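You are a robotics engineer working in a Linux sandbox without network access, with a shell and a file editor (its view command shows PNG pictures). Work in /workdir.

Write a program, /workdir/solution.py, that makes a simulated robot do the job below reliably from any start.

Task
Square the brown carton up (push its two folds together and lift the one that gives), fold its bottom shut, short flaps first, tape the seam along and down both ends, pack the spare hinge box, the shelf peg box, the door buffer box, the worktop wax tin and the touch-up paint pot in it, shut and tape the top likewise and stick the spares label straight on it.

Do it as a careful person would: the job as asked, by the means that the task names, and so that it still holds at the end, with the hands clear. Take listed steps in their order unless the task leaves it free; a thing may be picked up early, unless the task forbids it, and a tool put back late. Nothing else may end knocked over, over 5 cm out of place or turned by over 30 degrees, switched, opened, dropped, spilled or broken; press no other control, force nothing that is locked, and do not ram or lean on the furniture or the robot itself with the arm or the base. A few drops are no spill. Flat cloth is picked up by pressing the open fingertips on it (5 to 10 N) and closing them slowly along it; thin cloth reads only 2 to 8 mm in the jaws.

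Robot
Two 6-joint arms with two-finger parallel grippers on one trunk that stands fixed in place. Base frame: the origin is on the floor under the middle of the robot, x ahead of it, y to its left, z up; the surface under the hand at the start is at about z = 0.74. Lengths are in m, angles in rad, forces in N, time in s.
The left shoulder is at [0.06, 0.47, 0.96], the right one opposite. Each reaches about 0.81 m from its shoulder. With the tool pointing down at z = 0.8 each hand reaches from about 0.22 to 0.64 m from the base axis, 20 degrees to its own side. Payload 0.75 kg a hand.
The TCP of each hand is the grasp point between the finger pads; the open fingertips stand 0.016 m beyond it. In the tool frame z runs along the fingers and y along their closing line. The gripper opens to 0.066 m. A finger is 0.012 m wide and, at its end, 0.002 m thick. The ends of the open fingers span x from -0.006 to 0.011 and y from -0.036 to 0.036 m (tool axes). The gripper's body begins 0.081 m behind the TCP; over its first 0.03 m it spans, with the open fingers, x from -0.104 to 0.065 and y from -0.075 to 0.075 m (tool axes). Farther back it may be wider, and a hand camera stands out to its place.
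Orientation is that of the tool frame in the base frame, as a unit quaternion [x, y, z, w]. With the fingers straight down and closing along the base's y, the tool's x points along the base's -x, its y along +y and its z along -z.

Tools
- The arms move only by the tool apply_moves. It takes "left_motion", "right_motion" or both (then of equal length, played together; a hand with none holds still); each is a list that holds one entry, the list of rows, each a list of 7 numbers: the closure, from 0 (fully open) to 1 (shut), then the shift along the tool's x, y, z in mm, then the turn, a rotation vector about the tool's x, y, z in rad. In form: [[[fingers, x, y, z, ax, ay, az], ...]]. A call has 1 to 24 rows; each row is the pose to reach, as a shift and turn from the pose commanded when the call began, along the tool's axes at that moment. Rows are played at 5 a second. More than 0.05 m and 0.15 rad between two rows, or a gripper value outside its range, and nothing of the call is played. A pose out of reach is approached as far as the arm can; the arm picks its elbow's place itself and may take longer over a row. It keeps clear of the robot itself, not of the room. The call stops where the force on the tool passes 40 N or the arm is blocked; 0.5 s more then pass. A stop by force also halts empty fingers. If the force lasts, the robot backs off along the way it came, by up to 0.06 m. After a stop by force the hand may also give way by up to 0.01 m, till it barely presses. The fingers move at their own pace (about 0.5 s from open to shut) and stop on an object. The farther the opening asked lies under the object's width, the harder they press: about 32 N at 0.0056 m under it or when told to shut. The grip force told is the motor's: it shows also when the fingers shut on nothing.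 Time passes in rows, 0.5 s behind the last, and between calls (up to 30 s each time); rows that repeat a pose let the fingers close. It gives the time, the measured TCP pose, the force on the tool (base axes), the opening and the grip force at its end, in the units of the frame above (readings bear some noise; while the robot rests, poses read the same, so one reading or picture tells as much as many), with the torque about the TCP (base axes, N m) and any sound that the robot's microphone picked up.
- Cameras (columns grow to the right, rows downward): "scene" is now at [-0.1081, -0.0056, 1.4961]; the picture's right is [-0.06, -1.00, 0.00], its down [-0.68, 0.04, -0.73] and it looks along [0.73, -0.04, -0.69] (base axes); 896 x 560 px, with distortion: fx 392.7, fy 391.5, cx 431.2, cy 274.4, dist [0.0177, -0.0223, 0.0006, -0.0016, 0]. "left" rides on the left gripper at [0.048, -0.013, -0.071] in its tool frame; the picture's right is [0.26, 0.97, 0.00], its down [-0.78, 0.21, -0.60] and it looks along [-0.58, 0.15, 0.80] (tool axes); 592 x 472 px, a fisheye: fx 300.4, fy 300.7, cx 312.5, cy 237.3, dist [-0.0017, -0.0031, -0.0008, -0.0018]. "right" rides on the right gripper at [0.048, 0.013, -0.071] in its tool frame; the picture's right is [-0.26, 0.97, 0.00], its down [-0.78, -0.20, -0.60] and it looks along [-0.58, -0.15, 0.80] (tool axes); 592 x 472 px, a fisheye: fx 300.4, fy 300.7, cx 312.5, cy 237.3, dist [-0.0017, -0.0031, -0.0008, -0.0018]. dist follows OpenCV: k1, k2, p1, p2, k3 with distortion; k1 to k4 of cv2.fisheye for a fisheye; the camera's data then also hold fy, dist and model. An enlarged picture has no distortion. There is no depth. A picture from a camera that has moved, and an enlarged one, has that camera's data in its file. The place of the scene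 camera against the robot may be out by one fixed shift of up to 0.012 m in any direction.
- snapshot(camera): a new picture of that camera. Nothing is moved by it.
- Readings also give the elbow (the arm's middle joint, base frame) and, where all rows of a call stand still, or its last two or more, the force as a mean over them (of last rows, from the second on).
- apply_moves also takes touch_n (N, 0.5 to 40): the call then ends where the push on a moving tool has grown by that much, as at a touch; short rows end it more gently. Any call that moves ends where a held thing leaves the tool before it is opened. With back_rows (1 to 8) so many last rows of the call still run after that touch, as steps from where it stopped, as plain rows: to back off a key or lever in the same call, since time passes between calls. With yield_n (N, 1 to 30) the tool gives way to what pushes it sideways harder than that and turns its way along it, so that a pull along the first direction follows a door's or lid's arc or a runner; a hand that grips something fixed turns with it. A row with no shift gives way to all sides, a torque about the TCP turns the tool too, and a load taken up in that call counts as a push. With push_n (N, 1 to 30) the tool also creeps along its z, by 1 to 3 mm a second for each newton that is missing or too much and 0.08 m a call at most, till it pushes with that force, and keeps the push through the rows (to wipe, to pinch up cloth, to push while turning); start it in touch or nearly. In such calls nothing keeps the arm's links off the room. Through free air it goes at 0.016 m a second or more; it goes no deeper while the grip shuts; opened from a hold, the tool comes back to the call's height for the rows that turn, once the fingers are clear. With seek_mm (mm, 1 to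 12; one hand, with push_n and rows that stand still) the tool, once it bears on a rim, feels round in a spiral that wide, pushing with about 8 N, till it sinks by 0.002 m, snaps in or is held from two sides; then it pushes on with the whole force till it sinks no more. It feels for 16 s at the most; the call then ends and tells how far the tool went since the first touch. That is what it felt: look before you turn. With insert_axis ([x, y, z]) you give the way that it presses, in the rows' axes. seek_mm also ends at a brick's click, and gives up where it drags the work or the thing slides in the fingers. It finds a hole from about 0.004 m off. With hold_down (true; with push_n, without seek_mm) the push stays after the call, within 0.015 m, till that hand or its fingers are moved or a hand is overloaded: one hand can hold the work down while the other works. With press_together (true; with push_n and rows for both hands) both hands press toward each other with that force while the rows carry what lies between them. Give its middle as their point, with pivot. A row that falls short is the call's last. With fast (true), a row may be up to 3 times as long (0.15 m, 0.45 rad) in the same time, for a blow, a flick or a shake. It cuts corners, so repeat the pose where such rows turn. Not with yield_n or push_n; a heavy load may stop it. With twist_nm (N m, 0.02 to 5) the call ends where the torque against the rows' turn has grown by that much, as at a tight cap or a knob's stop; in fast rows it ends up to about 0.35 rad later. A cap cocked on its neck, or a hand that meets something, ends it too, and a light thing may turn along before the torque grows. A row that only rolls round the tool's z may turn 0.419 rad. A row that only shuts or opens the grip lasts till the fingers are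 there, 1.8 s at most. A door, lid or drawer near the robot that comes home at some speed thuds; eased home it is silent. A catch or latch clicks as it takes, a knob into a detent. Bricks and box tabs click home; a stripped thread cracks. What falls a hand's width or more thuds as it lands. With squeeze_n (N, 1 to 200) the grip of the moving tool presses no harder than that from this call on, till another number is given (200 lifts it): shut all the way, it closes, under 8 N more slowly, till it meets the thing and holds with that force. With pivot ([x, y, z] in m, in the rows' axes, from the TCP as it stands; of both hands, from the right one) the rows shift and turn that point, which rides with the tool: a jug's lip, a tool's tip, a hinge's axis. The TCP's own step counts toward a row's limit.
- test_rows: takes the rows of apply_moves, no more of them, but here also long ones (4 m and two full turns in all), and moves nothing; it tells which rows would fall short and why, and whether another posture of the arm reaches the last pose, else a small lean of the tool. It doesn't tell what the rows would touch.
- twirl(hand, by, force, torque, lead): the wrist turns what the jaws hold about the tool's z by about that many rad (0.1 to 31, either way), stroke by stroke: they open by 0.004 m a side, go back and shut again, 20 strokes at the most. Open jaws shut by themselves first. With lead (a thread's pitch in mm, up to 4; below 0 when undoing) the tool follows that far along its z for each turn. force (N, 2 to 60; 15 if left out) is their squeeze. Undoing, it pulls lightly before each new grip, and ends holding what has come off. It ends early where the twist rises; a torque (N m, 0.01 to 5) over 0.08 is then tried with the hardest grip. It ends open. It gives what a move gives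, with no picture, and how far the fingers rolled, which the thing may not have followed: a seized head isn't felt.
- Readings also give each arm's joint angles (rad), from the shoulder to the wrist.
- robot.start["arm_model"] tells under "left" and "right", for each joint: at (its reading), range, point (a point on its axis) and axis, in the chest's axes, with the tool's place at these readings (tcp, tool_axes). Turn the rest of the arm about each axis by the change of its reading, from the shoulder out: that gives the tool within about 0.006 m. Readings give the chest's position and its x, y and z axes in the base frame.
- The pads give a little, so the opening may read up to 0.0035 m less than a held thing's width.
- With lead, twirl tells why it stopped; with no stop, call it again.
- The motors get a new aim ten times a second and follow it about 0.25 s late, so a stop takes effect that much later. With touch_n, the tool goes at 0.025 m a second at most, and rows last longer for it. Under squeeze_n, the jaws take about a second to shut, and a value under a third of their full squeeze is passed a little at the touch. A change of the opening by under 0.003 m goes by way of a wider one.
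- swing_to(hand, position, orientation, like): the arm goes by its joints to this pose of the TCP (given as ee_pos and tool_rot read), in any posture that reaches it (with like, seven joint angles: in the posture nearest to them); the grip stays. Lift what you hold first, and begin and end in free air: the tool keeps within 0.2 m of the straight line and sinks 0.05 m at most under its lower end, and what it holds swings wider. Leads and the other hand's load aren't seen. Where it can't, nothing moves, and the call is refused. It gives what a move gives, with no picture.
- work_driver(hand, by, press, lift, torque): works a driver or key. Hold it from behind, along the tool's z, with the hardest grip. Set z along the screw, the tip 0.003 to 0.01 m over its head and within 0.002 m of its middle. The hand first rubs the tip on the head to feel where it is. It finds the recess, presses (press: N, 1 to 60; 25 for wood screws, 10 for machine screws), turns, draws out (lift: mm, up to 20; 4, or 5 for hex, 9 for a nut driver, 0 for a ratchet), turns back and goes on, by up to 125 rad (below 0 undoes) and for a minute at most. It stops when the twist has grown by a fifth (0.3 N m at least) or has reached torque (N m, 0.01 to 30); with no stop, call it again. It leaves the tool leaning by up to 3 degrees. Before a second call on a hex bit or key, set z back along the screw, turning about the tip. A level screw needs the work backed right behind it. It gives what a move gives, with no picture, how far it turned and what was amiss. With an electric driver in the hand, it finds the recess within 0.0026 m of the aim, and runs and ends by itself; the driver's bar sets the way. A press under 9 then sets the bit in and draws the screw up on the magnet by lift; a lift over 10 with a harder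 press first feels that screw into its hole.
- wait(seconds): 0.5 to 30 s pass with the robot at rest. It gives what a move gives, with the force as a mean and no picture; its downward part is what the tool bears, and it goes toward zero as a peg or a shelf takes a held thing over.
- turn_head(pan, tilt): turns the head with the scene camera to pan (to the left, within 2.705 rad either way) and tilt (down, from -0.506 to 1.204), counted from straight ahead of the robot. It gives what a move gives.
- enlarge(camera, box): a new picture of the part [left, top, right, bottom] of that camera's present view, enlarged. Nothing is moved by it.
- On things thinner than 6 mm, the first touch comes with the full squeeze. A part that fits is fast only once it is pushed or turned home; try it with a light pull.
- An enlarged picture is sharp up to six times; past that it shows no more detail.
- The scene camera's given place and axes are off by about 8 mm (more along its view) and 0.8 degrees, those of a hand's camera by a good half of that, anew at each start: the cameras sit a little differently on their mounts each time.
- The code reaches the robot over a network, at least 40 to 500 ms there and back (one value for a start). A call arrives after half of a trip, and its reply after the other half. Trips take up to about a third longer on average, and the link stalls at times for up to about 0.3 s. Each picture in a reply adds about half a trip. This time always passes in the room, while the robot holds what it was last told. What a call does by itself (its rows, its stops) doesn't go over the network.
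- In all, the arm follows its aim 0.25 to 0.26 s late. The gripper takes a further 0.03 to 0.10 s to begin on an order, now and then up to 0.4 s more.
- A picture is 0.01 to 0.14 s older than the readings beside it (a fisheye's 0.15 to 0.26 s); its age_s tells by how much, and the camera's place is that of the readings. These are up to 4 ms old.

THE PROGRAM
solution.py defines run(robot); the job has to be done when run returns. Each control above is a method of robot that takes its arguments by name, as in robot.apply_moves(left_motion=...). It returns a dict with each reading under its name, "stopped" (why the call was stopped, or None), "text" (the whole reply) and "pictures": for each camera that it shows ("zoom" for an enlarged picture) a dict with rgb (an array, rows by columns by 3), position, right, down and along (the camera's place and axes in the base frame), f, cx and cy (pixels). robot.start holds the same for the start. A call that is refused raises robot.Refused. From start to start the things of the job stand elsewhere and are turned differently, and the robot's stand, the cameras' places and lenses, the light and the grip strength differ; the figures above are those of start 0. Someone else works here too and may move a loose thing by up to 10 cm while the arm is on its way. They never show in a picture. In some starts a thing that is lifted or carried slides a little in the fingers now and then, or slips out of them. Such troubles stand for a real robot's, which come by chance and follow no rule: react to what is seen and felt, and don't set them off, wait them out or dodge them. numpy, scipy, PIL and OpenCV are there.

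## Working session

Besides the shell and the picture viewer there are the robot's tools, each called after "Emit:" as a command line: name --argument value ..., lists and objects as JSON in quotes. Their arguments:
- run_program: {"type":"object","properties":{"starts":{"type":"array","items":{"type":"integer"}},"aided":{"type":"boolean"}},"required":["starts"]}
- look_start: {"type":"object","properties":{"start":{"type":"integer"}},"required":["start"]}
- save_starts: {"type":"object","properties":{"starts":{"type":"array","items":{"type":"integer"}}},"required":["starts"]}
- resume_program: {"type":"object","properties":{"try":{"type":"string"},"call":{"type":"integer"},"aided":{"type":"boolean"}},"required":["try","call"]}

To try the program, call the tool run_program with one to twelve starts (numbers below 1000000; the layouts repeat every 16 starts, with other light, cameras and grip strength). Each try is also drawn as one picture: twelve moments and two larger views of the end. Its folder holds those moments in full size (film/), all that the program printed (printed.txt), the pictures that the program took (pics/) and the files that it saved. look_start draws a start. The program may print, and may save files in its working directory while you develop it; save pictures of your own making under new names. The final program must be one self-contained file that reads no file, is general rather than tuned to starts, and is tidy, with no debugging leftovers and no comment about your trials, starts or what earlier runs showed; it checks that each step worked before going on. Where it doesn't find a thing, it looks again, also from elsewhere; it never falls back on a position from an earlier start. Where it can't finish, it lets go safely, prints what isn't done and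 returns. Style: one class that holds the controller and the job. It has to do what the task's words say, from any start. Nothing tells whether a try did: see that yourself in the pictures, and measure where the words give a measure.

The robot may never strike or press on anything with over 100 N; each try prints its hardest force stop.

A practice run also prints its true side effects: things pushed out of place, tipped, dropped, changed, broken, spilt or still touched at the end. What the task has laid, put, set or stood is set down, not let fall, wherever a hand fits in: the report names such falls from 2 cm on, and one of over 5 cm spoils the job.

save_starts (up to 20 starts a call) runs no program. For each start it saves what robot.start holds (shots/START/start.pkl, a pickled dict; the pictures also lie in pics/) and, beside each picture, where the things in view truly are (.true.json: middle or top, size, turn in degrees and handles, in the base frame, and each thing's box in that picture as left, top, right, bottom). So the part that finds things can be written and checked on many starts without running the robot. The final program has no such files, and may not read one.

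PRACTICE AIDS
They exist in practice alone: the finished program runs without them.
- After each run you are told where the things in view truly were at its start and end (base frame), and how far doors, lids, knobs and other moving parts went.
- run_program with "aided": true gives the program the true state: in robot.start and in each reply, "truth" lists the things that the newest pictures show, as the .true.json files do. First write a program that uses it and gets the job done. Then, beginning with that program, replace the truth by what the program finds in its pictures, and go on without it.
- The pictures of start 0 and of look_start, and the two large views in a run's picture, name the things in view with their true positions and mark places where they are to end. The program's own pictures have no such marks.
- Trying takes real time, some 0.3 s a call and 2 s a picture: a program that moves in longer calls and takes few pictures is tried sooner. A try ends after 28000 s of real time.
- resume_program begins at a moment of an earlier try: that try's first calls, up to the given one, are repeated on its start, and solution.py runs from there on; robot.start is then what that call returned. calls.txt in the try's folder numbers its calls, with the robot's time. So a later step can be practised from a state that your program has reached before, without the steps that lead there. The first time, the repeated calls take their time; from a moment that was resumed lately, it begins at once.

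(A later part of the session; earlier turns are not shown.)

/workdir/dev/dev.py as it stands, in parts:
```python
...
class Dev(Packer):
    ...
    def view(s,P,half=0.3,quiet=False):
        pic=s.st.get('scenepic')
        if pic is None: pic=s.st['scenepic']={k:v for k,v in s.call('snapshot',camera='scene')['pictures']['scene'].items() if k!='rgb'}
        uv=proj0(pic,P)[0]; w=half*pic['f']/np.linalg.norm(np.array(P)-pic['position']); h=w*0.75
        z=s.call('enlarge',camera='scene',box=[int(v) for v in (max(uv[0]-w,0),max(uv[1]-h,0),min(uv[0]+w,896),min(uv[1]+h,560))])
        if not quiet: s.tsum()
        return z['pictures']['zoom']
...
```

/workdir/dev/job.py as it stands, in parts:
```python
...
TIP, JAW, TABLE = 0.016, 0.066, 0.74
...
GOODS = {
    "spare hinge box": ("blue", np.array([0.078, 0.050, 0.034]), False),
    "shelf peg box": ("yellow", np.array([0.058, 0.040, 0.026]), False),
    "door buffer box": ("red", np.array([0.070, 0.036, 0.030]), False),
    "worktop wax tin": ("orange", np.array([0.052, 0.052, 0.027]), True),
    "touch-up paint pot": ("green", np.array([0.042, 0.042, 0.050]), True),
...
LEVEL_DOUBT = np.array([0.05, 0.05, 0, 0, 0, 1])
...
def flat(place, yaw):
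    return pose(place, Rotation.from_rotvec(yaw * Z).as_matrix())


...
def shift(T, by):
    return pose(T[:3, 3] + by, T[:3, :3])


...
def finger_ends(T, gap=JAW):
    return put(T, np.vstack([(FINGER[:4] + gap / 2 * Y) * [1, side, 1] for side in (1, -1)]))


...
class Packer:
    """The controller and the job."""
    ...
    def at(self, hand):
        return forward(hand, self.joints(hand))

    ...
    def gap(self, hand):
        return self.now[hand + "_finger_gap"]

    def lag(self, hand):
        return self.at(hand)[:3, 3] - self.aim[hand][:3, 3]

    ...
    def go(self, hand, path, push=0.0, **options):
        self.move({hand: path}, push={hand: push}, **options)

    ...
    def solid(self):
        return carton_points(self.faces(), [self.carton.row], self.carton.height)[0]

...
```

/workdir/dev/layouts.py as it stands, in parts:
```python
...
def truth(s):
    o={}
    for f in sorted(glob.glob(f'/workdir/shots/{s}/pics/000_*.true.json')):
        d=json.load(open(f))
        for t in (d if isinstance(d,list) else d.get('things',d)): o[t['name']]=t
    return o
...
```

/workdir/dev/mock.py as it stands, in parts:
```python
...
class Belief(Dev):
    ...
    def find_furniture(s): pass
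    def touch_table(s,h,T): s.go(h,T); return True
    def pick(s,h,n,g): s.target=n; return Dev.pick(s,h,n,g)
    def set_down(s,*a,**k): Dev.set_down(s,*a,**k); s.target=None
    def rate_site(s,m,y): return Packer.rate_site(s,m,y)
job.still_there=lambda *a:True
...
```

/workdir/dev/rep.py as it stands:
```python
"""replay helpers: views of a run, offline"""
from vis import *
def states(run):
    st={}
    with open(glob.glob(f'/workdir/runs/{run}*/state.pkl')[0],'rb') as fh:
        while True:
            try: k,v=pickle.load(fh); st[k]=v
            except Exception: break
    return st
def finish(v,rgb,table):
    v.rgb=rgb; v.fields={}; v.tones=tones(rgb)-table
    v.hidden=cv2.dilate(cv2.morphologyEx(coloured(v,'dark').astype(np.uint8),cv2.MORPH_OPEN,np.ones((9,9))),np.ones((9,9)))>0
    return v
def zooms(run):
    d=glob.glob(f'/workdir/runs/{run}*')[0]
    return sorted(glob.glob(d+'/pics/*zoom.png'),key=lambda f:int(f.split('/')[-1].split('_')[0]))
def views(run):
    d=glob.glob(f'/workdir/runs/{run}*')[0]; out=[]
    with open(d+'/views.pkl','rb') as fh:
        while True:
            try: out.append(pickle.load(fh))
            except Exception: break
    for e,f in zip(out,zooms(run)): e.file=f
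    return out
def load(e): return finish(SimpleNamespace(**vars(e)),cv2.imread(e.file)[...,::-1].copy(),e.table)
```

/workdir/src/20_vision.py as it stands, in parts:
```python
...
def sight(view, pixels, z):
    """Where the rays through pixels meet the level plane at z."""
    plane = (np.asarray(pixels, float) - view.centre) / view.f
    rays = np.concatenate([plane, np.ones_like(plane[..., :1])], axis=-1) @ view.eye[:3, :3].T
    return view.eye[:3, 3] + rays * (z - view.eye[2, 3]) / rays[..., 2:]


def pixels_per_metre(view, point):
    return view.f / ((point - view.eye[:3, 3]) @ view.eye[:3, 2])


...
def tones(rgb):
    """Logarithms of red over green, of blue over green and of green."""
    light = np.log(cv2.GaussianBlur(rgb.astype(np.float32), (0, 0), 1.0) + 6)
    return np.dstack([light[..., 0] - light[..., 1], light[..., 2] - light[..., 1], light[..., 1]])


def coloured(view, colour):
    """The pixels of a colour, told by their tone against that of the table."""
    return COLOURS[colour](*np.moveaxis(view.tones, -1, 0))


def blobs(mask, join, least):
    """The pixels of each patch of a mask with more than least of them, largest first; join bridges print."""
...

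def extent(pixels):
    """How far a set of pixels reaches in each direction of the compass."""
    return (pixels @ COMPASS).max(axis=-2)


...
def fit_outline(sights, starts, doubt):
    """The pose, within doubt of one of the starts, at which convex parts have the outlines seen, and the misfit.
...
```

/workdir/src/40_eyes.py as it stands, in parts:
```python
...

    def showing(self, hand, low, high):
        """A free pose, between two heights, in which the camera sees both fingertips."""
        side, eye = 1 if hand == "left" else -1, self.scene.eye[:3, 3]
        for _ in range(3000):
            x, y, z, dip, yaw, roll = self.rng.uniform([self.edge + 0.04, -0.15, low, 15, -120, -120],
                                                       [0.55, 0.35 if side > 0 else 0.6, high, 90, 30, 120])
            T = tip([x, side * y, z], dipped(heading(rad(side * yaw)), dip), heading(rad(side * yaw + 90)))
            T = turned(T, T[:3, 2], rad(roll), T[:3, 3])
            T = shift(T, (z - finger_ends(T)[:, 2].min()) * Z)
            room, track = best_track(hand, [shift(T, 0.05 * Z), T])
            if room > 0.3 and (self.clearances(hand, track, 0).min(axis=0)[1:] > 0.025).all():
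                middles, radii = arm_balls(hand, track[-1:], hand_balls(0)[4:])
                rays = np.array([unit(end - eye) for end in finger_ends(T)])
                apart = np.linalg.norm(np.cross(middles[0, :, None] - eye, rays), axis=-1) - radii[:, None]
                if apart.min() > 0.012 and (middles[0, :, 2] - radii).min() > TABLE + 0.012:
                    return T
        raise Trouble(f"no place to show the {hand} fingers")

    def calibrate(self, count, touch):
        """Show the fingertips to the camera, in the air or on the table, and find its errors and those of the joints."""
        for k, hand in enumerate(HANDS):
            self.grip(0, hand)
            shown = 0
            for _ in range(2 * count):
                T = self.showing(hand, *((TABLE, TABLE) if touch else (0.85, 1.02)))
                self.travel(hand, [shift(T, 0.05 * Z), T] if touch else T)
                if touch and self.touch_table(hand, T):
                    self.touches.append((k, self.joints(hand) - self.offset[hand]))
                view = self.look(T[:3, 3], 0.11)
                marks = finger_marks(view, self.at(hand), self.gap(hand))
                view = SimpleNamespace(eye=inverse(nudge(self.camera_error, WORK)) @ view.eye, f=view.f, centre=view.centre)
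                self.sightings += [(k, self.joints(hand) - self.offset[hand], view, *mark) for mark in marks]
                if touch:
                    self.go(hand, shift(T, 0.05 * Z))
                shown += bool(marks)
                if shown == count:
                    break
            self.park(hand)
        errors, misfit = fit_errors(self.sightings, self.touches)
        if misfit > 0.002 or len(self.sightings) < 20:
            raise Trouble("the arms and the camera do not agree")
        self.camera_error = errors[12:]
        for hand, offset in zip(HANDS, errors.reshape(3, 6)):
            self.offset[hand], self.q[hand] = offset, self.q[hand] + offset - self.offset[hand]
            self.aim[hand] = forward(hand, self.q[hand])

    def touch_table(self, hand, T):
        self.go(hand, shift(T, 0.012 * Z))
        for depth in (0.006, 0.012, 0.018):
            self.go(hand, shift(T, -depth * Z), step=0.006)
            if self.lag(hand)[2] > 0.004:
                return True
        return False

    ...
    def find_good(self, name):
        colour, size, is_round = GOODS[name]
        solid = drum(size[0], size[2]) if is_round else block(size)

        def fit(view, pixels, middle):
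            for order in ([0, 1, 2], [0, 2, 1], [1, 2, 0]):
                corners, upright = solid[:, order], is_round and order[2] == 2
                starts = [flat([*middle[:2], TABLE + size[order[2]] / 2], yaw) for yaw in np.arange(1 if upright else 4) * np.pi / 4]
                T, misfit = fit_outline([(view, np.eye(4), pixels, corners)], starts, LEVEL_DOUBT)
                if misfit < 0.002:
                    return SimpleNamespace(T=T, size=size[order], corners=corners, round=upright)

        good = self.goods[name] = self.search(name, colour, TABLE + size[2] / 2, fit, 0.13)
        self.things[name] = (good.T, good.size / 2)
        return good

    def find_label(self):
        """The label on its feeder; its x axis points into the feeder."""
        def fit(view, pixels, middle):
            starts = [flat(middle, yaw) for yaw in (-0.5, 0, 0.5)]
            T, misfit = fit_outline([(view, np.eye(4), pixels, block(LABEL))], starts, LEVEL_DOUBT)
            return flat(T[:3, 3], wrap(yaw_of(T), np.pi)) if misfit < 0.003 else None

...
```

View /workdir/tmp/m.png

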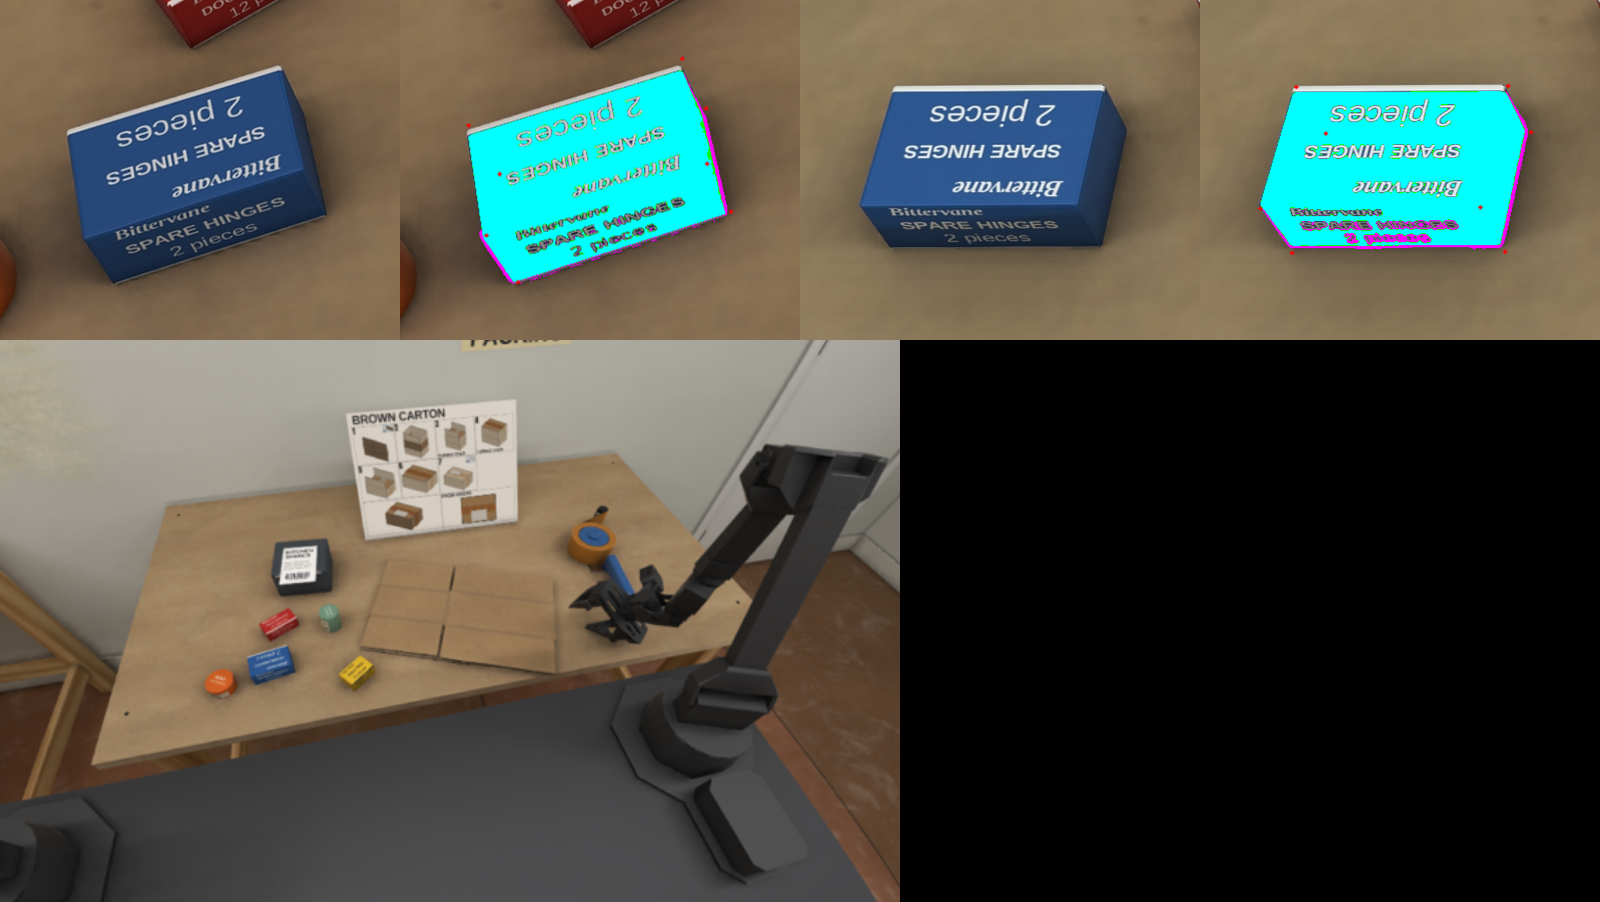

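```bash
cd /workdir; python3 - <<'E'
p='/workdir/src/40_eyes.py'; s=open(p).read()
a=s.index("        def fit(view, pixels, middle):\n            for order"); b=s.index("        good = self.goods[name] = self.search")
s=s[:a]+'''        def fit(view, pixels, middle):
            sights, best, least = with_print(view, pixels, pixels_per_metre(view, middle)), None, 0.003
            for order in ([0, 1, 2], [0, 2, 1], [1, 2, 0]):
                corners, upright = solid[:, order], is_round and order[2] == 2
                starts = [flat([*middle[:2], TABLE + size[order[2]] / 2], k * np.pi / 4) for k in range(1 if upright else 4)]
                T, misfit = fit_outline([(view, np.eye(4), sights, corners)], starts, LEVEL_DOUBT)
                if misfit < least:
                    best, least = SimpleNamespace(T=T, size=size[order], corners=corners, round=upright), misfit - 0.001
                if least < 0.0003:
                    break
            return best

'''.replace('sights','whole')+s[b:]
s=s.replace('''            self.go(hand, shift(T, -depth * Z), step=0.006)''','''            self.go(hand, shift(T, -depth * Z), step=0.0025)''').replace("self.go(hand, shift(T, 0.012 * Z))\n        for depth in (0.006, 0.012, 0.018):","self.go(hand, shift(T, 0.01 * Z), step=0.015)\n        for depth in (0.004, 0.009, 0.014):").replace("self.lag(hand)[2] > 0.004","self.lag(hand)[2] > 0.003")
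s=s.replace('''[self.edge + 0.04, -0.15, low, 15, -120, -120],
                                                       [0.55, 0.35 if side > 0 else 0.6, high, 90, 30, 120])''','''[self.edge + 0.04, -0.15, low, least_dip, -120, -120],
                                                       [0.55, 0.35 if side > 0 else 0.6, high, 90, 30, 120])''').replace("def showing(self, hand, low, high):","def showing(self, hand, low, high, least_dip):").replace("(TABLE, TABLE) if touch else (0.85, 1.02)","(TABLE, TABLE, 65) if touch else (0.85, 1.02, 15)")
open(p,'w').write(s)
p='/workdir/src/20_vision.py'; s=open(p).read()
s=s.replace('''def extent(''','''def with_print(view, pixels, scale):
    """The pixels of a coloured thing with its white stripes and its shaded rim."""
    apart = np.ones(view.size[::-1], np.uint8)
    apart[tuple(pixels.astype(int).T[::-1])] = 0
    apart = cv2.distanceTransform(apart, cv2.DIST_L2, 3) / scale
    rim = (apart < 0.001) & (np.hypot(view.tones[..., 0], view.tones[..., 1]) > 0.25)
    return np.argwhere(rim | (apart < 0.005) & coloured(view, "white"))[:, ::-1]


def extent(''')
open(p,'w').write(s)
p='/workdir/dev/dev.py'; s=open(p).read()
s+='''    def touch_table(s,h,T):
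        try: return Packer.touch_table(s,h,T)
        finally: print(f'[{s.n}] touch {h} {T[:2,3].round(2)} z {(finger_ends(s.at(h),s.gap(h))[:,2].min()-0.74)*1000:.1f} lag {s.lag(h)[2]*1000:.1f} F {np.round(s.now[h+"_ft_force"])}')
'''
open(p,'w').write(s)
E
cat > /tmp/c.py <<'E'
import sys; sys.path.insert(0,'/workdir/dev')
from rep import *
class P(Packer):
    def __init__(s): s.goods={}; s.things={}
    def search(s,name,colour,z,fit,half):
        v=s.v; t=s.t; sc=pixels_per_metre(v,np.array(t['centre'])); b=blobs(coloured(v,colour),0.005*sc,(0.015*sc)**2)[0]
        return fit(v,b,sight(v,b.mean(0),z))
fo=job.fit_outline
def spy(*a):
    r=fo(*a); print(' %.1f'%(r[1]*1000),end=''); return r
job.fit_outline=spy
s=P()
for run in sys.argv[1:]:
    for e in views(run):
        for n in GOODS:
            t=e.truth.get(n)
            if e.half==0.13 and t and np.linalg.norm(e.middle[:2]-t['centre'][:2])<0.03:
                s.v=load(e); s.t=t; g=s.find_good(n); print('',n,((g.T[:3,3]-t['centre'])*1000).round(1))
E
python3 /tmp/c.py 073_start13 073_start7
```

```text
 0.7 spare hinge box [-1.5  1.2  0. ]
 0.6 shelf peg box [-1.5  0.1  0. ]
 0.8 door buffer box [-1.  -0.1  0. ]
 0.5 worktop wax tin [-0.8  1.8  0.5]
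 0.7 touch-up paint pot [-1.4 -0.3  0. ]
 0.9 spare hinge box [1.8 1.2 0. ]
 0.8 spare hinge box [1.8 1.2 0. ]
 0.8 spare hinge box [1.8 1.2 0. ]
```

```bash
cd /workdir; ls; wc -l src/*.py dev/*.py; cat solution.py; cat src/00_head.py src/10_geom.py
```

```text
dev
pics
runs
shots
solution.py
src
start0
tmp
    63 src/00_head.py
   201 src/10_geom.py
   273 src/20_vision.py
   220 src/30_motion.py
   185 src/40_eyes.py
    84 src/50_goods.py
   228 src/60_carton.py
   168 dev/base.py
     8 dev/box.py
     4 dev/build.py
    38 dev/cal0.py
    16 dev/col.py
   136 dev/ctl.py
   107 dev/dev.py
    41 dev/dry.py
    19 dev/gun.py
  1254 dev/job.py
    47 dev/kin.py
    23 dev/lag.py
    35 dev/lag2.py
    26 dev/layouts.py
    15 dev/lint.py
    68 dev/mock.py
    21 dev/mont.py
    12 dev/ov.py
    13 dev/rect.py
    25 dev/rep.py
    11 dev/scan1.py
    17 dev/scan2.py
    21 dev/scan3.py
     7 dev/scan4.py
   133 dev/steps.py
    26 dev/tips.py
    19 dev/tips2.py
    23 dev/vis.py
  3587 total
import sys; sys.path.insert(0,'/workdir/dev')
from dev import *
def run(robot):
    s=Dev(robot); s.face_table(); s.calibrate(12,False); s.survey(); s.report(); s.mark('first survey')
    s.calibrate(3,True); s.survey(); s.report(); s.mark('surveyed')
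    for name in sorted(GOODS,key=lambda n:-s.goods[n].T[1,3]): s.clear_away(name); s.mark(name)
    s.park(); s.survey(); s.report(); s.mark('cleared')
    s.lay_ready(); s.mark('ready'); s.crack_open(); s.mark('cracked'); s.press_folds(); s.mark('pressed'); s.stand_up(); s.mark('stood')
"""Squares, shuts, tapes, packs and labels a folding carton with two arms."""
import re
from itertools import product
from types import SimpleNamespace

import cv2
import numpy as np
from scipy import ndimage
from scipy.optimize import least_squares
from scipy.spatial.transform import Rotation

X, Y, Z = np.eye(3)
HANDS = ("left", "right")
rad = np.radians

# The arms: shoulders, links, joint ranges, and how far each joint trails its aim.
SHOULDER = {"left": np.array([0.06, 0.47, 0.96]), "right": np.array([0.06, -0.47, 0.96])}
UPPER, CRANK, FORE, HAND = np.hypot(0.3, 0.06), np.arctan2(0.06, 0.3), 0.3, 0.2
Q_MIN = np.array([-3.054, -1.815, 0.035, -3.054, -1.832, -3.054])
Q_MAX = np.array([3.054, 1.221, 3.106, 3.054, 2.199, 3.054])
FRICTION = np.array([0.005, 0.0098, 0.0088, 0.0036, 0.0032, 0.006])
GIVE = np.array([0.003, 0.003, 0.0065, 0.011, 0.012, 0.04])
FLANGE = np.array([[0.0, 0, 1], [0, 1, 0], [-1, 0, 0]])
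TIP, JAW, TABLE = 0.016, 0.066, 0.74
FINGER = np.array([(x, y, 0.0155) for x in (-0.0012, 0.0084) for y in (0.0003, 0.0012)]
                  + [(x, y, -0.012) for x in (-0.0114, 0.0137) for y in (0.0028, 0.0135)])
WORK, WORK_YAW = np.array([0.41, -0.145, TABLE]), rad(47)
PARKS = {"left": [0.3, 0.5, 1.08], "right": [0.26, -0.66, 1.1]}

# The carton: half its inner length and width, and the hinges of its short and long flaps from its middle.
LENGTH, WIDTH, HINGE, FLAP, BOARD = 0.12, 0.085, (0.047, 0.0505), 0.085, 0.0037
INVERTED, UPRIGHT = TABLE + HINGE[1] + FLAP, TABLE + HINGE[1] + BOARD
FLAPS = ("far flap", "left flap", "near flap", "right flap")

# Colours, by log(red / green), log(blue / green) and log(green), each less that of the table.
COLOURS = {
    "blue": lambda u, v, w: (u < -0.45) & (v > 0.55),
    "bluish": lambda u, v, w: (u < -0.4) & (v > 0.4),
    "yellow": lambda u, v, w: (u < 0.13) & (v < -0.45),
    "red": lambda u, v, w: (u > 0.55) & (v > -0.12),
    "orange": lambda u, v, w: (u > 0.3) & (v < -0.4 * u) & (v > -1.75 * u),
    "green": lambda u, v, w: (u < -0.2) & (v < -0.65 * u) & (v < 0.25),
    "tape": lambda u, v, w: (v < -0.28) & (u > -0.2 * v) & (v < -1.6 * u),
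    "white": lambda u, v, w: (w > 0.1) & (v > 0.15) & (u > -0.33) & (u < 0),
    "dark": lambda u, v, w: (w < -0.5) & (v > 0.13) & (u < -0.03) & (u > -0.42),
}
COMPASS = np.array([np.cos(rad(np.arange(0, 360, 7.5))), np.sin(rad(np.arange(0, 360, 7.5)))])

# The goods: colour, size and whether they are round.
GOODS = {
    "spare hinge box": ("blue", np.array([0.078, 0.050, 0.034]), False),
    "shelf peg box": ("yellow", np.array([0.058, 0.040, 0.026]), False),
    "door buffer box": ("red", np.array([0.070, 0.036, 0.030]), False),
    "worktop wax tin": ("orange", np.array([0.052, 0.052, 0.027]), True),
    "touch-up paint pot": ("green", np.array([0.042, 0.042, 0.050]), True),
}
# The tape gun, x from handle to roller and z along the roll's axis: its parts, and balls that enclose it.
HANDLE, ROLL, ROLLER = np.array([-0.088, -0.017, 0]), np.array([0.035, 0.0095, 0.001]), np.array([0.142, -0.0505, 0])
GUN_BALLS = np.array([[0.02, 0, -0.004, 0.03], [0.036, 0.01, 0, 0.058], [0.142, -0.051, 0.012, 0.017],
                      [0.142, -0.051, -0.012, 0.017], [0.1, -0.03, 0, 0.03], [-0.14, -0.017, 0, 0.02]])
LABEL = np.array([0.114, 0.076, 0])
LEVEL_DOUBT = np.array([0.05, 0.05, 0, 0, 0, 1])


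class Trouble(Exception):
    """A step did not work."""


class Slip(Trouble):
    """What a hand held has left it."""


# ---- poses (4 x 4 matrices) ----

def unit(v):
    return np.asarray(v, float) / np.linalg.norm(v)


def heading(yaw):
    return np.array([np.cos(yaw), np.sin(yaw), 0.0])


def wrap(angle, period=2 * np.pi):
    return (angle + period / 2) % period - period / 2


def pose(place, axes=np.eye(3)):
    T = np.eye(4)
    T[:3, :3], T[:3, 3] = axes, place
    return T


def flat(place, yaw):
    return pose(place, Rotation.from_rotvec(yaw * Z).as_matrix())


def yaw_of(T):
    return np.arctan2(T[1, 0], T[0, 0])


def tool(place, fingers, closing):
    """The tool with its TCP at place, from the way the fingers point and close."""
    z = unit(fingers)
    y = unit(closing - z * (closing @ z))
    return pose(place, np.column_stack([np.cross(y, z), y, z]))


def tip(place, fingers, closing, side=0.0):
    """Likewise with the fingertips at place, or the one that stands side off the middle."""
    return along(tool(place, fingers, closing), [0, side, -TIP])


def dipped(level, dip):
    """A level direction, dipped by so many degrees."""
    return np.cos(rad(dip)) * level - np.sin(rad(dip)) * Z


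def shift(T, by):
    return pose(T[:3, 3] + by, T[:3, :3])


def along(T, by):
    return shift(T, T[:3, :3] @ np.asarray(by, float))


def turned(T, axis, angle, about):
    R = Rotation.from_rotvec(axis * angle).as_matrix()
    return pose(about + R @ (T[:3, 3] - about), R @ T[:3, :3])


def nudge(change, about=np.zeros(3)):
    """The motion by a shift and a turn about a point, six numbers in all."""
    R = Rotation.from_rotvec(change[3:]).as_matrix()
    return pose(about + change[:3] - R @ about, R)


def put(T, points):
    return np.asarray(points, float) @ T[:3, :3].T + T[:3, 3]


def inverse(T):
    return np.linalg.inv(T)


def turn_between(A, B):
    return Rotation.from_matrix(B[:3, :3] @ A[:3, :3].T).as_rotvec()


def between(A, B, t):
    R = Rotation.from_rotvec(turn_between(A, B) * t).as_matrix()
    return pose(A[:3, 3] * (1 - t) + B[:3, 3] * t, R @ A[:3, :3])


def steps(A, B, step, turn):
    far = np.linalg.norm(A[:3, 3] - B[:3, 3]) / step
    return max(1, int(np.ceil(max(far, np.linalg.norm(turn_between(A, B)) / turn) - 1e-6)))


def box_distance(T, half, points):
    out = np.abs((points - T[:3, 3]) @ T[:3, :3]) - half
    return np.linalg.norm(np.maximum(out, 0), axis=-1) + np.minimum(out.max(axis=-1), 0)


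# ---- arm kinematics ----

def links(hand, q):
    """Elbow, wrist, forearm axes and tool axes for one or many sets of joint angles."""
    q = np.asarray(q)
    upper = Rotation.from_euler("ZY", q[..., :2]).as_matrix()
    fore = Rotation.from_euler("ZY", np.stack([q[..., 0], q[..., 1] + q[..., 2] - np.pi / 2], -1)).as_matrix()
    elbow = SHOULDER[hand] + upper @ [0.06, 0, 0.3]
    axes = fore @ Rotation.from_euler("XYX", q[..., 3:]).as_matrix() @ FLANGE
    return elbow, elbow + FORE * fore[..., 0], fore, axes


def forward(hand, q):
    _, wrist, _, axes = links(hand, q)
    return pose(wrist + HAND * axes[:, 2], axes)


def postures(hand, T):
    """The two sets of joint angles that give a tool pose; none if it is too far."""
    w = T[:3, 3] - HAND * T[:3, 2] - SHOULDER[hand]
    d = np.linalg.norm(w)
    if not 0.05 < d < UPPER + FORE - 1e-4:
        return []
    q0 = np.arctan2(w[1], w[0])
    q1 = np.arccos(w[2] / d) - np.arccos((UPPER ** 2 + d * d - FORE ** 2) / (2 * UPPER * d)) - CRANK
    q2 = np.pi - np.arccos((UPPER ** 2 + FORE ** 2 - d * d) / (2 * UPPER * FORE)) + CRANK
    c0, s0, c, s = np.cos(q0), np.sin(q0), np.sin(q1 + q2), -np.cos(q1 + q2)
    M = np.array([[c0 * c, s0 * c, -s], [-s0, c0, 0], [c0 * s, s0 * s, c]]) @ T[:3, :3] @ FLANGE.T
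    bend = np.arccos(np.clip(M[0, 0], -1, 1))
    return [np.array([q0, q1, q2, np.arctan2(k * M[1, 0], -k * M[2, 0]), k * bend,
                      np.arctan2(k * M[0, 1], k * M[0, 2])]) for k in (1, -1)]


def nearest_posture(hand, T, q):
    return min(postures(hand, T), key=lambda p: np.abs(p - q).sum(), default=None)


def leeway(q):
    """How far a posture is from the joints' ends and from the stretched arm, in rad."""
    return min((q - Q_MIN).min(), (Q_MAX - q).min(), q[2] - CRANK - 0.2)


def follow(hand, path, q):
    """The postures along a path of poses, from q on, and their least leeway."""
    track, least = [q], leeway(q)
    for A, B in zip(path, path[1:]):
        n = steps(A, B, 0.04, 0.15)
        for i in range(1, n + 1):
            q = nearest_posture(hand, between(A, B, i / n) if i < n else B, track[-1])
            if q is None:
                return -9.0, np.array(track)
            least = min(least, leeway(q), 0.9 - np.abs(q - track[-1]).max())
            track.append(q)
    return least, np.array(track)


def best_track(hand, path):
    tracks = [follow(hand, path, q) for q in postures(hand, path[0])]
    return max(tracks, key=lambda t: t[0], default=(-9.0, None))


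def levers(hand, q, point):
    """Rows that turn a force at point into the torque on each joint."""
    elbow, wrist, fore, axes = links(hand, q)
    pitch = fore[:, 1] * np.cos(q[3]) + fore[:, 2] * np.sin(q[3])
    pivots = np.array([SHOULDER[hand], SHOULDER[hand], elbow, wrist, wrist, wrist])
    return np.cross([Z, fore[:, 1], fore[:, 1], fore[:, 0], pitch, axes[:, 2]], point - pivots)


def sag(hand, q):
    """How far the arm's own weight bends each joint."""
    elbow, wrist, _, axes = links(hand, q)
    out = heading(q[0])
    e, w = (elbow - SHOULDER[hand]) @ out, (wrist - SHOULDER[hand]) @ out
    p = w + HAND * axes[:, 2] @ out
    lift = levers(hand, q, wrist + HAND * axes[:, 2])[:, 2]
    return np.array([0, 0.0195 * w + 0.022 * e + 0.0136 * p, 0.021 * (w - e) + 0.008 * (p - e),
                     -0.044 * lift[3], -0.025 * lift[4], 0])


def hand_balls(closure):
    """The gripper as balls (x, y, z, radius) in the tool frame."""
    g = JAW / 2 * (1 - closure)
    pairs = [(0.002, g + 0.002, 0.009, 0.007), (0.002, g + 0.007, -0.012, 0.012), (0, g + 0.012, -0.035, 0.018),
             (0, g + 0.014, -0.062, 0.024), (0, 0.047, -0.108, 0.031)]
    middle = [(0, 0, -0.11, 0.036), (0.05, 0, -0.08, 0.017), (-0.05, 0, -0.125, 0.022), (-0.083, 0, -0.108, 0.03),
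              (0, 0, -0.155, 0.036), (0, 0, -HAND, 0.042)]
    return np.array([(x, k * y, z, r) for x, y, z, r in pairs for k in (1, -1)] + middle)


def finger_ends(T, gap=JAW):
    return put(T, np.vstack([(FINGER[:4] + gap / 2 * Y) * [1, side, 1] for side in (1, -1)]))


def arm_balls(hand, q, balls):
    """Middles and radii of the arm's balls for many postures, given those that ride with the tool."""
    elbow, wrist, _, axes = links(hand, q)
    riding = wrist[:, None] + (balls[:, :3] + HAND * Z) @ axes.transpose(0, 2, 1)
    fore = elbow[:, None] + np.array([0, 0.2, 0.4, 0.6, 0.8])[:, None] * (wrist - elbow)[:, None]
    return np.concatenate([riding, fore], axis=1), np.r_[balls[:, 3], 0.055, 0.045, 0.04, 0.04, 0.04]
```

```bash
cd /workdir; cat src/30_motion.py
```

```text
class Packer:
    """The controller and the job."""

    def __init__(self, robot):
        self.robot, self.now = robot, robot.start
        self.rng = np.random.default_rng(0)
        self.aim, self.q, self.lead, self.sent, self.closure, self.load = {}, {}, {}, {}, {}, {}
        self.push, self.nose = {}, {hand: TIP * Z for hand in HANDS}
        self.offset, self.camera_error = {hand: np.zeros(6) for hand in HANDS}, np.zeros(6)
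        self.scene = self.table_tones = self.carton = self.gun = self.label = None
        self.sightings, self.touches, self.edge = [], [], 0.24
        self.goods, self.held, self.packed, self.heard = {}, {}, [], ""
        self.things = {"trunk": (pose([-0.07, 0, 0.4]), np.array([0.255, 0.75, 0.436]))}
        for hand in HANDS:
            self.closure[hand] = 0.0
            self.settle(hand)
            self.sent[hand] = forward(hand, self.q[hand] - sag(hand, self.q[hand]))

    # ---- readings ----

    def call(self, name, **arguments):
        reply = getattr(self.robot, name)(**arguments)
        if "left_ee_pos" in reply:
            self.now = reply
        self.heard += " ".join(re.findall(r"heard:.*", reply["text"]))
        return reply

    def at(self, hand):
        return forward(hand, self.joints(hand))

    def joints(self, hand):
        q = np.delete(self.now[hand + "_joint angles"], 2)
        return self.offset[hand] + (q * [-1, 1, 1, -1, 1, -1] if hand == "left" else q)

    def gap(self, hand):
        return self.now[hand + "_finger_gap"]

    def lag(self, hand):
        return self.at(hand)[:3, 3] - self.aim[hand][:3, 3]

    def settle(self, hand):
        """Take the measured pose for the aim."""
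        self.aim[hand] = self.at(hand)
        self.sent[hand] = pose(self.now[hand + "_ee_pos"], Rotation.from_quat(self.now[hand + "_tool_rot"]).as_matrix())
        self.q[hand], self.lead[hand], self.push[hand] = self.joints(hand), np.zeros(6), np.zeros(3)

    def true_up(self, hand):
        """In free air the tool stands at its aim; if it is far off, the record of the command is wrong."""
        if steps(self.at(hand), self.aim[hand], 0.008, 0.06) > 1:
            aim, lead = self.aim[hand], inverse(forward(hand, self.q[hand] - self.offset[hand])) @ self.sent[hand]
            self.settle(hand)
            self.sent[hand] = self.sent[hand] @ lead
            self.go(hand, aim, step=0.02, turn=0.08)

    # ---- moves ----

    def command(self, hand, q, force):
        """What to send for a posture, aiming off for friction, weight and the force to be given."""
        self.lead[hand] = np.clip(self.lead[hand] + 4 * (q - self.q[hand]), -FRICTION, FRICTION)
        self.q[hand], self.aim[hand], self.push[hand] = q, forward(hand, q), force
        torque = levers(hand, q, put(self.aim[hand], self.nose[hand])) @ force
        if hand in self.load:
            weight, balls = self.load[hand]
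            torque += weight * levers(hand, q, put(self.aim[hand], balls[0, :3]))[:, 2]
        return forward(hand, q - self.offset[hand] + self.lead[hand] - sag(hand, q) + GIVE * torque)

    def play(self, tracks, **options):
        """Send each hand through its postures and forces, one a row."""
        poses = {hand: [self.sent[hand]] for hand in tracks}
        for row in zip(*tracks.values()):
            goals = {hand: self.command(hand, *entry) for hand, entry in zip(tracks, row)}
            n = max(steps(poses[hand][-1], T, 0.048, 0.145) for hand, T in goals.items())
            for hand, T in goals.items():
                poses[hand] += [between(poses[hand][-1], T, i / n) for i in range(1, n + 1)]
        for first in range(1, len(poses[hand]), 24):
            for hand, sent in poses.items():
                rows = inverse(self.sent[hand]) @ np.array(sent[first:first + 24])
                options[hand + "_motion"] = [np.c_[np.full(len(rows), self.closure[hand]), 1000 * rows[:, :3, 3],
                                                   Rotation.from_matrix(rows[:, :3, :3]).as_rotvec()].tolist()]
                self.sent[hand] = sent[first + len(rows) - 1]
            reply = self.call("apply_moves", **options)
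            short = [float(far) for far in re.findall(r"short by ([0-9.]+) m", reply["text"])]
            if reply["stopped"] or max(short, default=0) > 0.008:
                for hand in tracks:
                    self.settle(hand)
                why = reply["stopped"] or "out of reach"
                raise (Slip if "left the tool" in why else Trouble)("a move fell short: " + why)

    def move(self, paths, step=0.03, turn=0.1, rest=0, push=None, **options):
        """Straight moves through the poses given for each hand, the hands in step.

        push gives, for a hand, the force that it is to bear on the work with: one for all poses or one for each.
        """
        paths = {h: [p] if isinstance(p, np.ndarray) else list(p) for h, p in paths.items()}
        forces = {h: np.broadcast_to((push or {}).get(h, 0.0), (len(p), 3)) for h, p in paths.items()}
        tracks, last = {h: [(self.q[h], self.push[h])] for h in paths}, dict(self.aim)
        for k, leg in enumerate(zip(*paths.values())):
            n = max(max(steps(last[h], T, step, turn), int(np.linalg.norm(forces[h][k] - tracks[h][-1][1]) / 3))
                    for h, T in zip(paths, leg))
            for hand, T in zip(paths, leg):
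                before = tracks[hand][-1][1]
                for t in np.arange(1, n + 1) / n:
                    q = nearest_posture(hand, between(last[hand], T, t), tracks[hand][-1][0])
                    if q is None or (q < Q_MIN).any() or (q > Q_MAX).any():
                        raise Trouble(f"the {hand} hand cannot reach {T[:3, 3].round(2)}")
                    tracks[hand].append((q, before + t * (forces[hand][k] - before)))
                last[hand] = T
        self.play({h: t[1:] + t[-1:] * rest for h, t in tracks.items()}, **options)

    def go(self, hand, path, push=0.0, **options):
        self.move({hand: path}, push={hand: push}, **options)

    def by(self, hand, offset, **options):
        self.go(hand, shift(self.aim[hand], offset), **options)

    def grip(self, closure, *hands, **options):
        self.closure.update({hand: float(closure) for hand in hands})
        self.play({hand: [(self.q[hand], self.push[hand])] * 3 for hand in hands}, **options)

    def balls(self, hand, closure=None):
        balls = hand_balls(self.closure[hand] if closure is None else closure)
        return np.vstack([balls, self.load[hand][1]]) if hand in self.load else balls

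    def clearances(self, hand, track, closure=None, without=()):
        """For each posture, how far the arm and its load stay from each thing in the room."""
        points, radii = arm_balls(hand, np.atleast_2d(track), self.balls(hand, closure))
        gaps = [points[..., 2] - TABLE + 0.03 * ("table" in without) * (np.arange(len(radii)) < 8)]
        gaps += [box_distance(*box, points) for name, box in self.things.items() if name not in without]
        other = HANDS[hand == "left"]
        if other not in without:
            others, their_radii = arm_balls(other, self.q[other][None], self.balls(other))
            gaps.append((np.linalg.norm(points[:, :, None] - others[0], axis=-1) - their_radii).min(axis=-1))
        return (np.array(gaps) - radii).min(axis=-1).T

    def route(self, hand, goal):
        """Corners of a free way to a posture, found by growing a tree from each end."""
        start = self.q[hand]
        need = np.minimum(self.clearances(hand, [start, goal]).min(axis=0) - 0.002, 0.03)

        def free(a, b):
            track = np.linspace(a, b, int(np.abs(b - a).max() / 0.03) + 2)
            blocked = (self.clearances(hand, track) < need).any(axis=1)
            return (True, b) if not blocked.any() else (False, track[max(blocked.argmax() - 2, 0)])

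        if free(start, goal)[0]:
            return [start, goal]
        low = np.maximum(np.minimum(start, goal) - 0.7, Q_MIN + 0.1)
        high = np.minimum(np.maximum(start, goal) + 0.7, Q_MAX - 0.1)
        low[2] = max(low[2], 0.5)
        trees = [[[start]], [[goal]]]
        for count in range(1500):
            target, tips = self.rng.uniform(low, high), {}
            for side in (count % 2, 1 - count % 2):
                branch = min(trees[side], key=lambda way: np.linalg.norm(way[-1] - target))
                joined, target = free(branch[-1], target)
                tips[side] = branch + [target]
                trees[side].append(tips[side])
            if joined:
                way = tips[0] + tips[1][::-1]
                way = np.vstack([np.linspace(a, b, 4, endpoint=False) for a, b in zip(way, way[1:])] + [goal])
                corners = [0]
                while corners[-1] < len(way) - 1:
                    i = corners[-1]
                    corners.append(next((j for j in range(len(way) - 1, i, -1) if free(way[i], way[j])[0]), i + 1))
                return way[corners]
        raise Trouble(f"no free way for the {hand} hand")

    def travel(self, hand, path):
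        """Go round everything to the first pose of path, in a posture that can follow the rest."""
        path = [path] if isinstance(path, np.ndarray) else path
        tracks = [follow(hand, path, q) for q in postures(hand, path[0])]
        tracks = [t for t in tracks if t[0] > 0]
        if not tracks:
            raise Trouble(f"the {hand} hand cannot reach {path[0][:3, 3].round(2)}")
        goal = max(tracks, key=lambda t: min(t[0], 0.3) - 0.02 * np.abs(t[1][0] - self.q[hand]).sum())[1][0]
        corners, track = self.route(hand, goal), []
        for a, b in zip(corners, corners[1:]):
            n = int(np.abs(b - a).max() / 0.12) + 1
            while True:
                poses = [forward(hand, q) for q in np.linspace(a, b, n + 1)]
                if all(steps(A, B, 0.036, 0.115) == 1 for A, B in zip(poses, poses[1:])):
                    break
                n += 1 + n // 8
            track += list(np.linspace(a, b, n + 1)[1:])
        self.play({hand: [(q, np.zeros(3)) for q in track]})
        if np.abs(self.joints(hand) - goal).max() > 0.5:
            self.q[hand] = self.joints(hand)
            if follow(hand, path, self.q[hand])[0] < 0:
                raise Trouble(f"the {hand} wrist turned the other way")
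        self.true_up(hand)

    def rate(self, hand, path, closure, without, near):
        """How well an arm can follow a path: up to 1, and below 0 if it cannot."""
        room, track = best_track(hand, path)
        if room < 0.02:
            return -1.0
        gap = self.clearances(hand, track, closure, ("table", *without)).min()
        return min(room / 0.3, 1) / 3 + min(gap / near, 1) * 2 / 3 if gap > 0 else max(gap * 10, -0.9)

    def choose(self, hand, paths, closure=None, without=(), near=0.02):
        """Of many paths, listed from the most wanted on, the best that the arm can follow."""
        best, most = None, 0.0
        for i, path in enumerate(paths):
            cost = 0.1 * i / len(paths)
            if most > 1 - cost:
                break
            score = self.rate(hand, path, closure, without, near) - cost
            if score > most:
                best, most = path, score
        if best is None:
            raise Trouble(f"the {hand} hand has no room near {paths[0][-1][:3, 3].round(2)}")
        return best

    def back_off(self, hand):
        """Draw a hand back and up from whatever it touches."""
        self.settle(hand)
        for offset in (0.03 * Z - 0.04 * self.aim[hand][:3, 2], 0.04 * Z, -0.04 * self.aim[hand][:3, 2]):
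            if follow(hand, [self.aim[hand], shift(self.aim[hand], offset)], self.q[hand])[0] > 0:
                return self.by(hand, offset, step=0.012)
```

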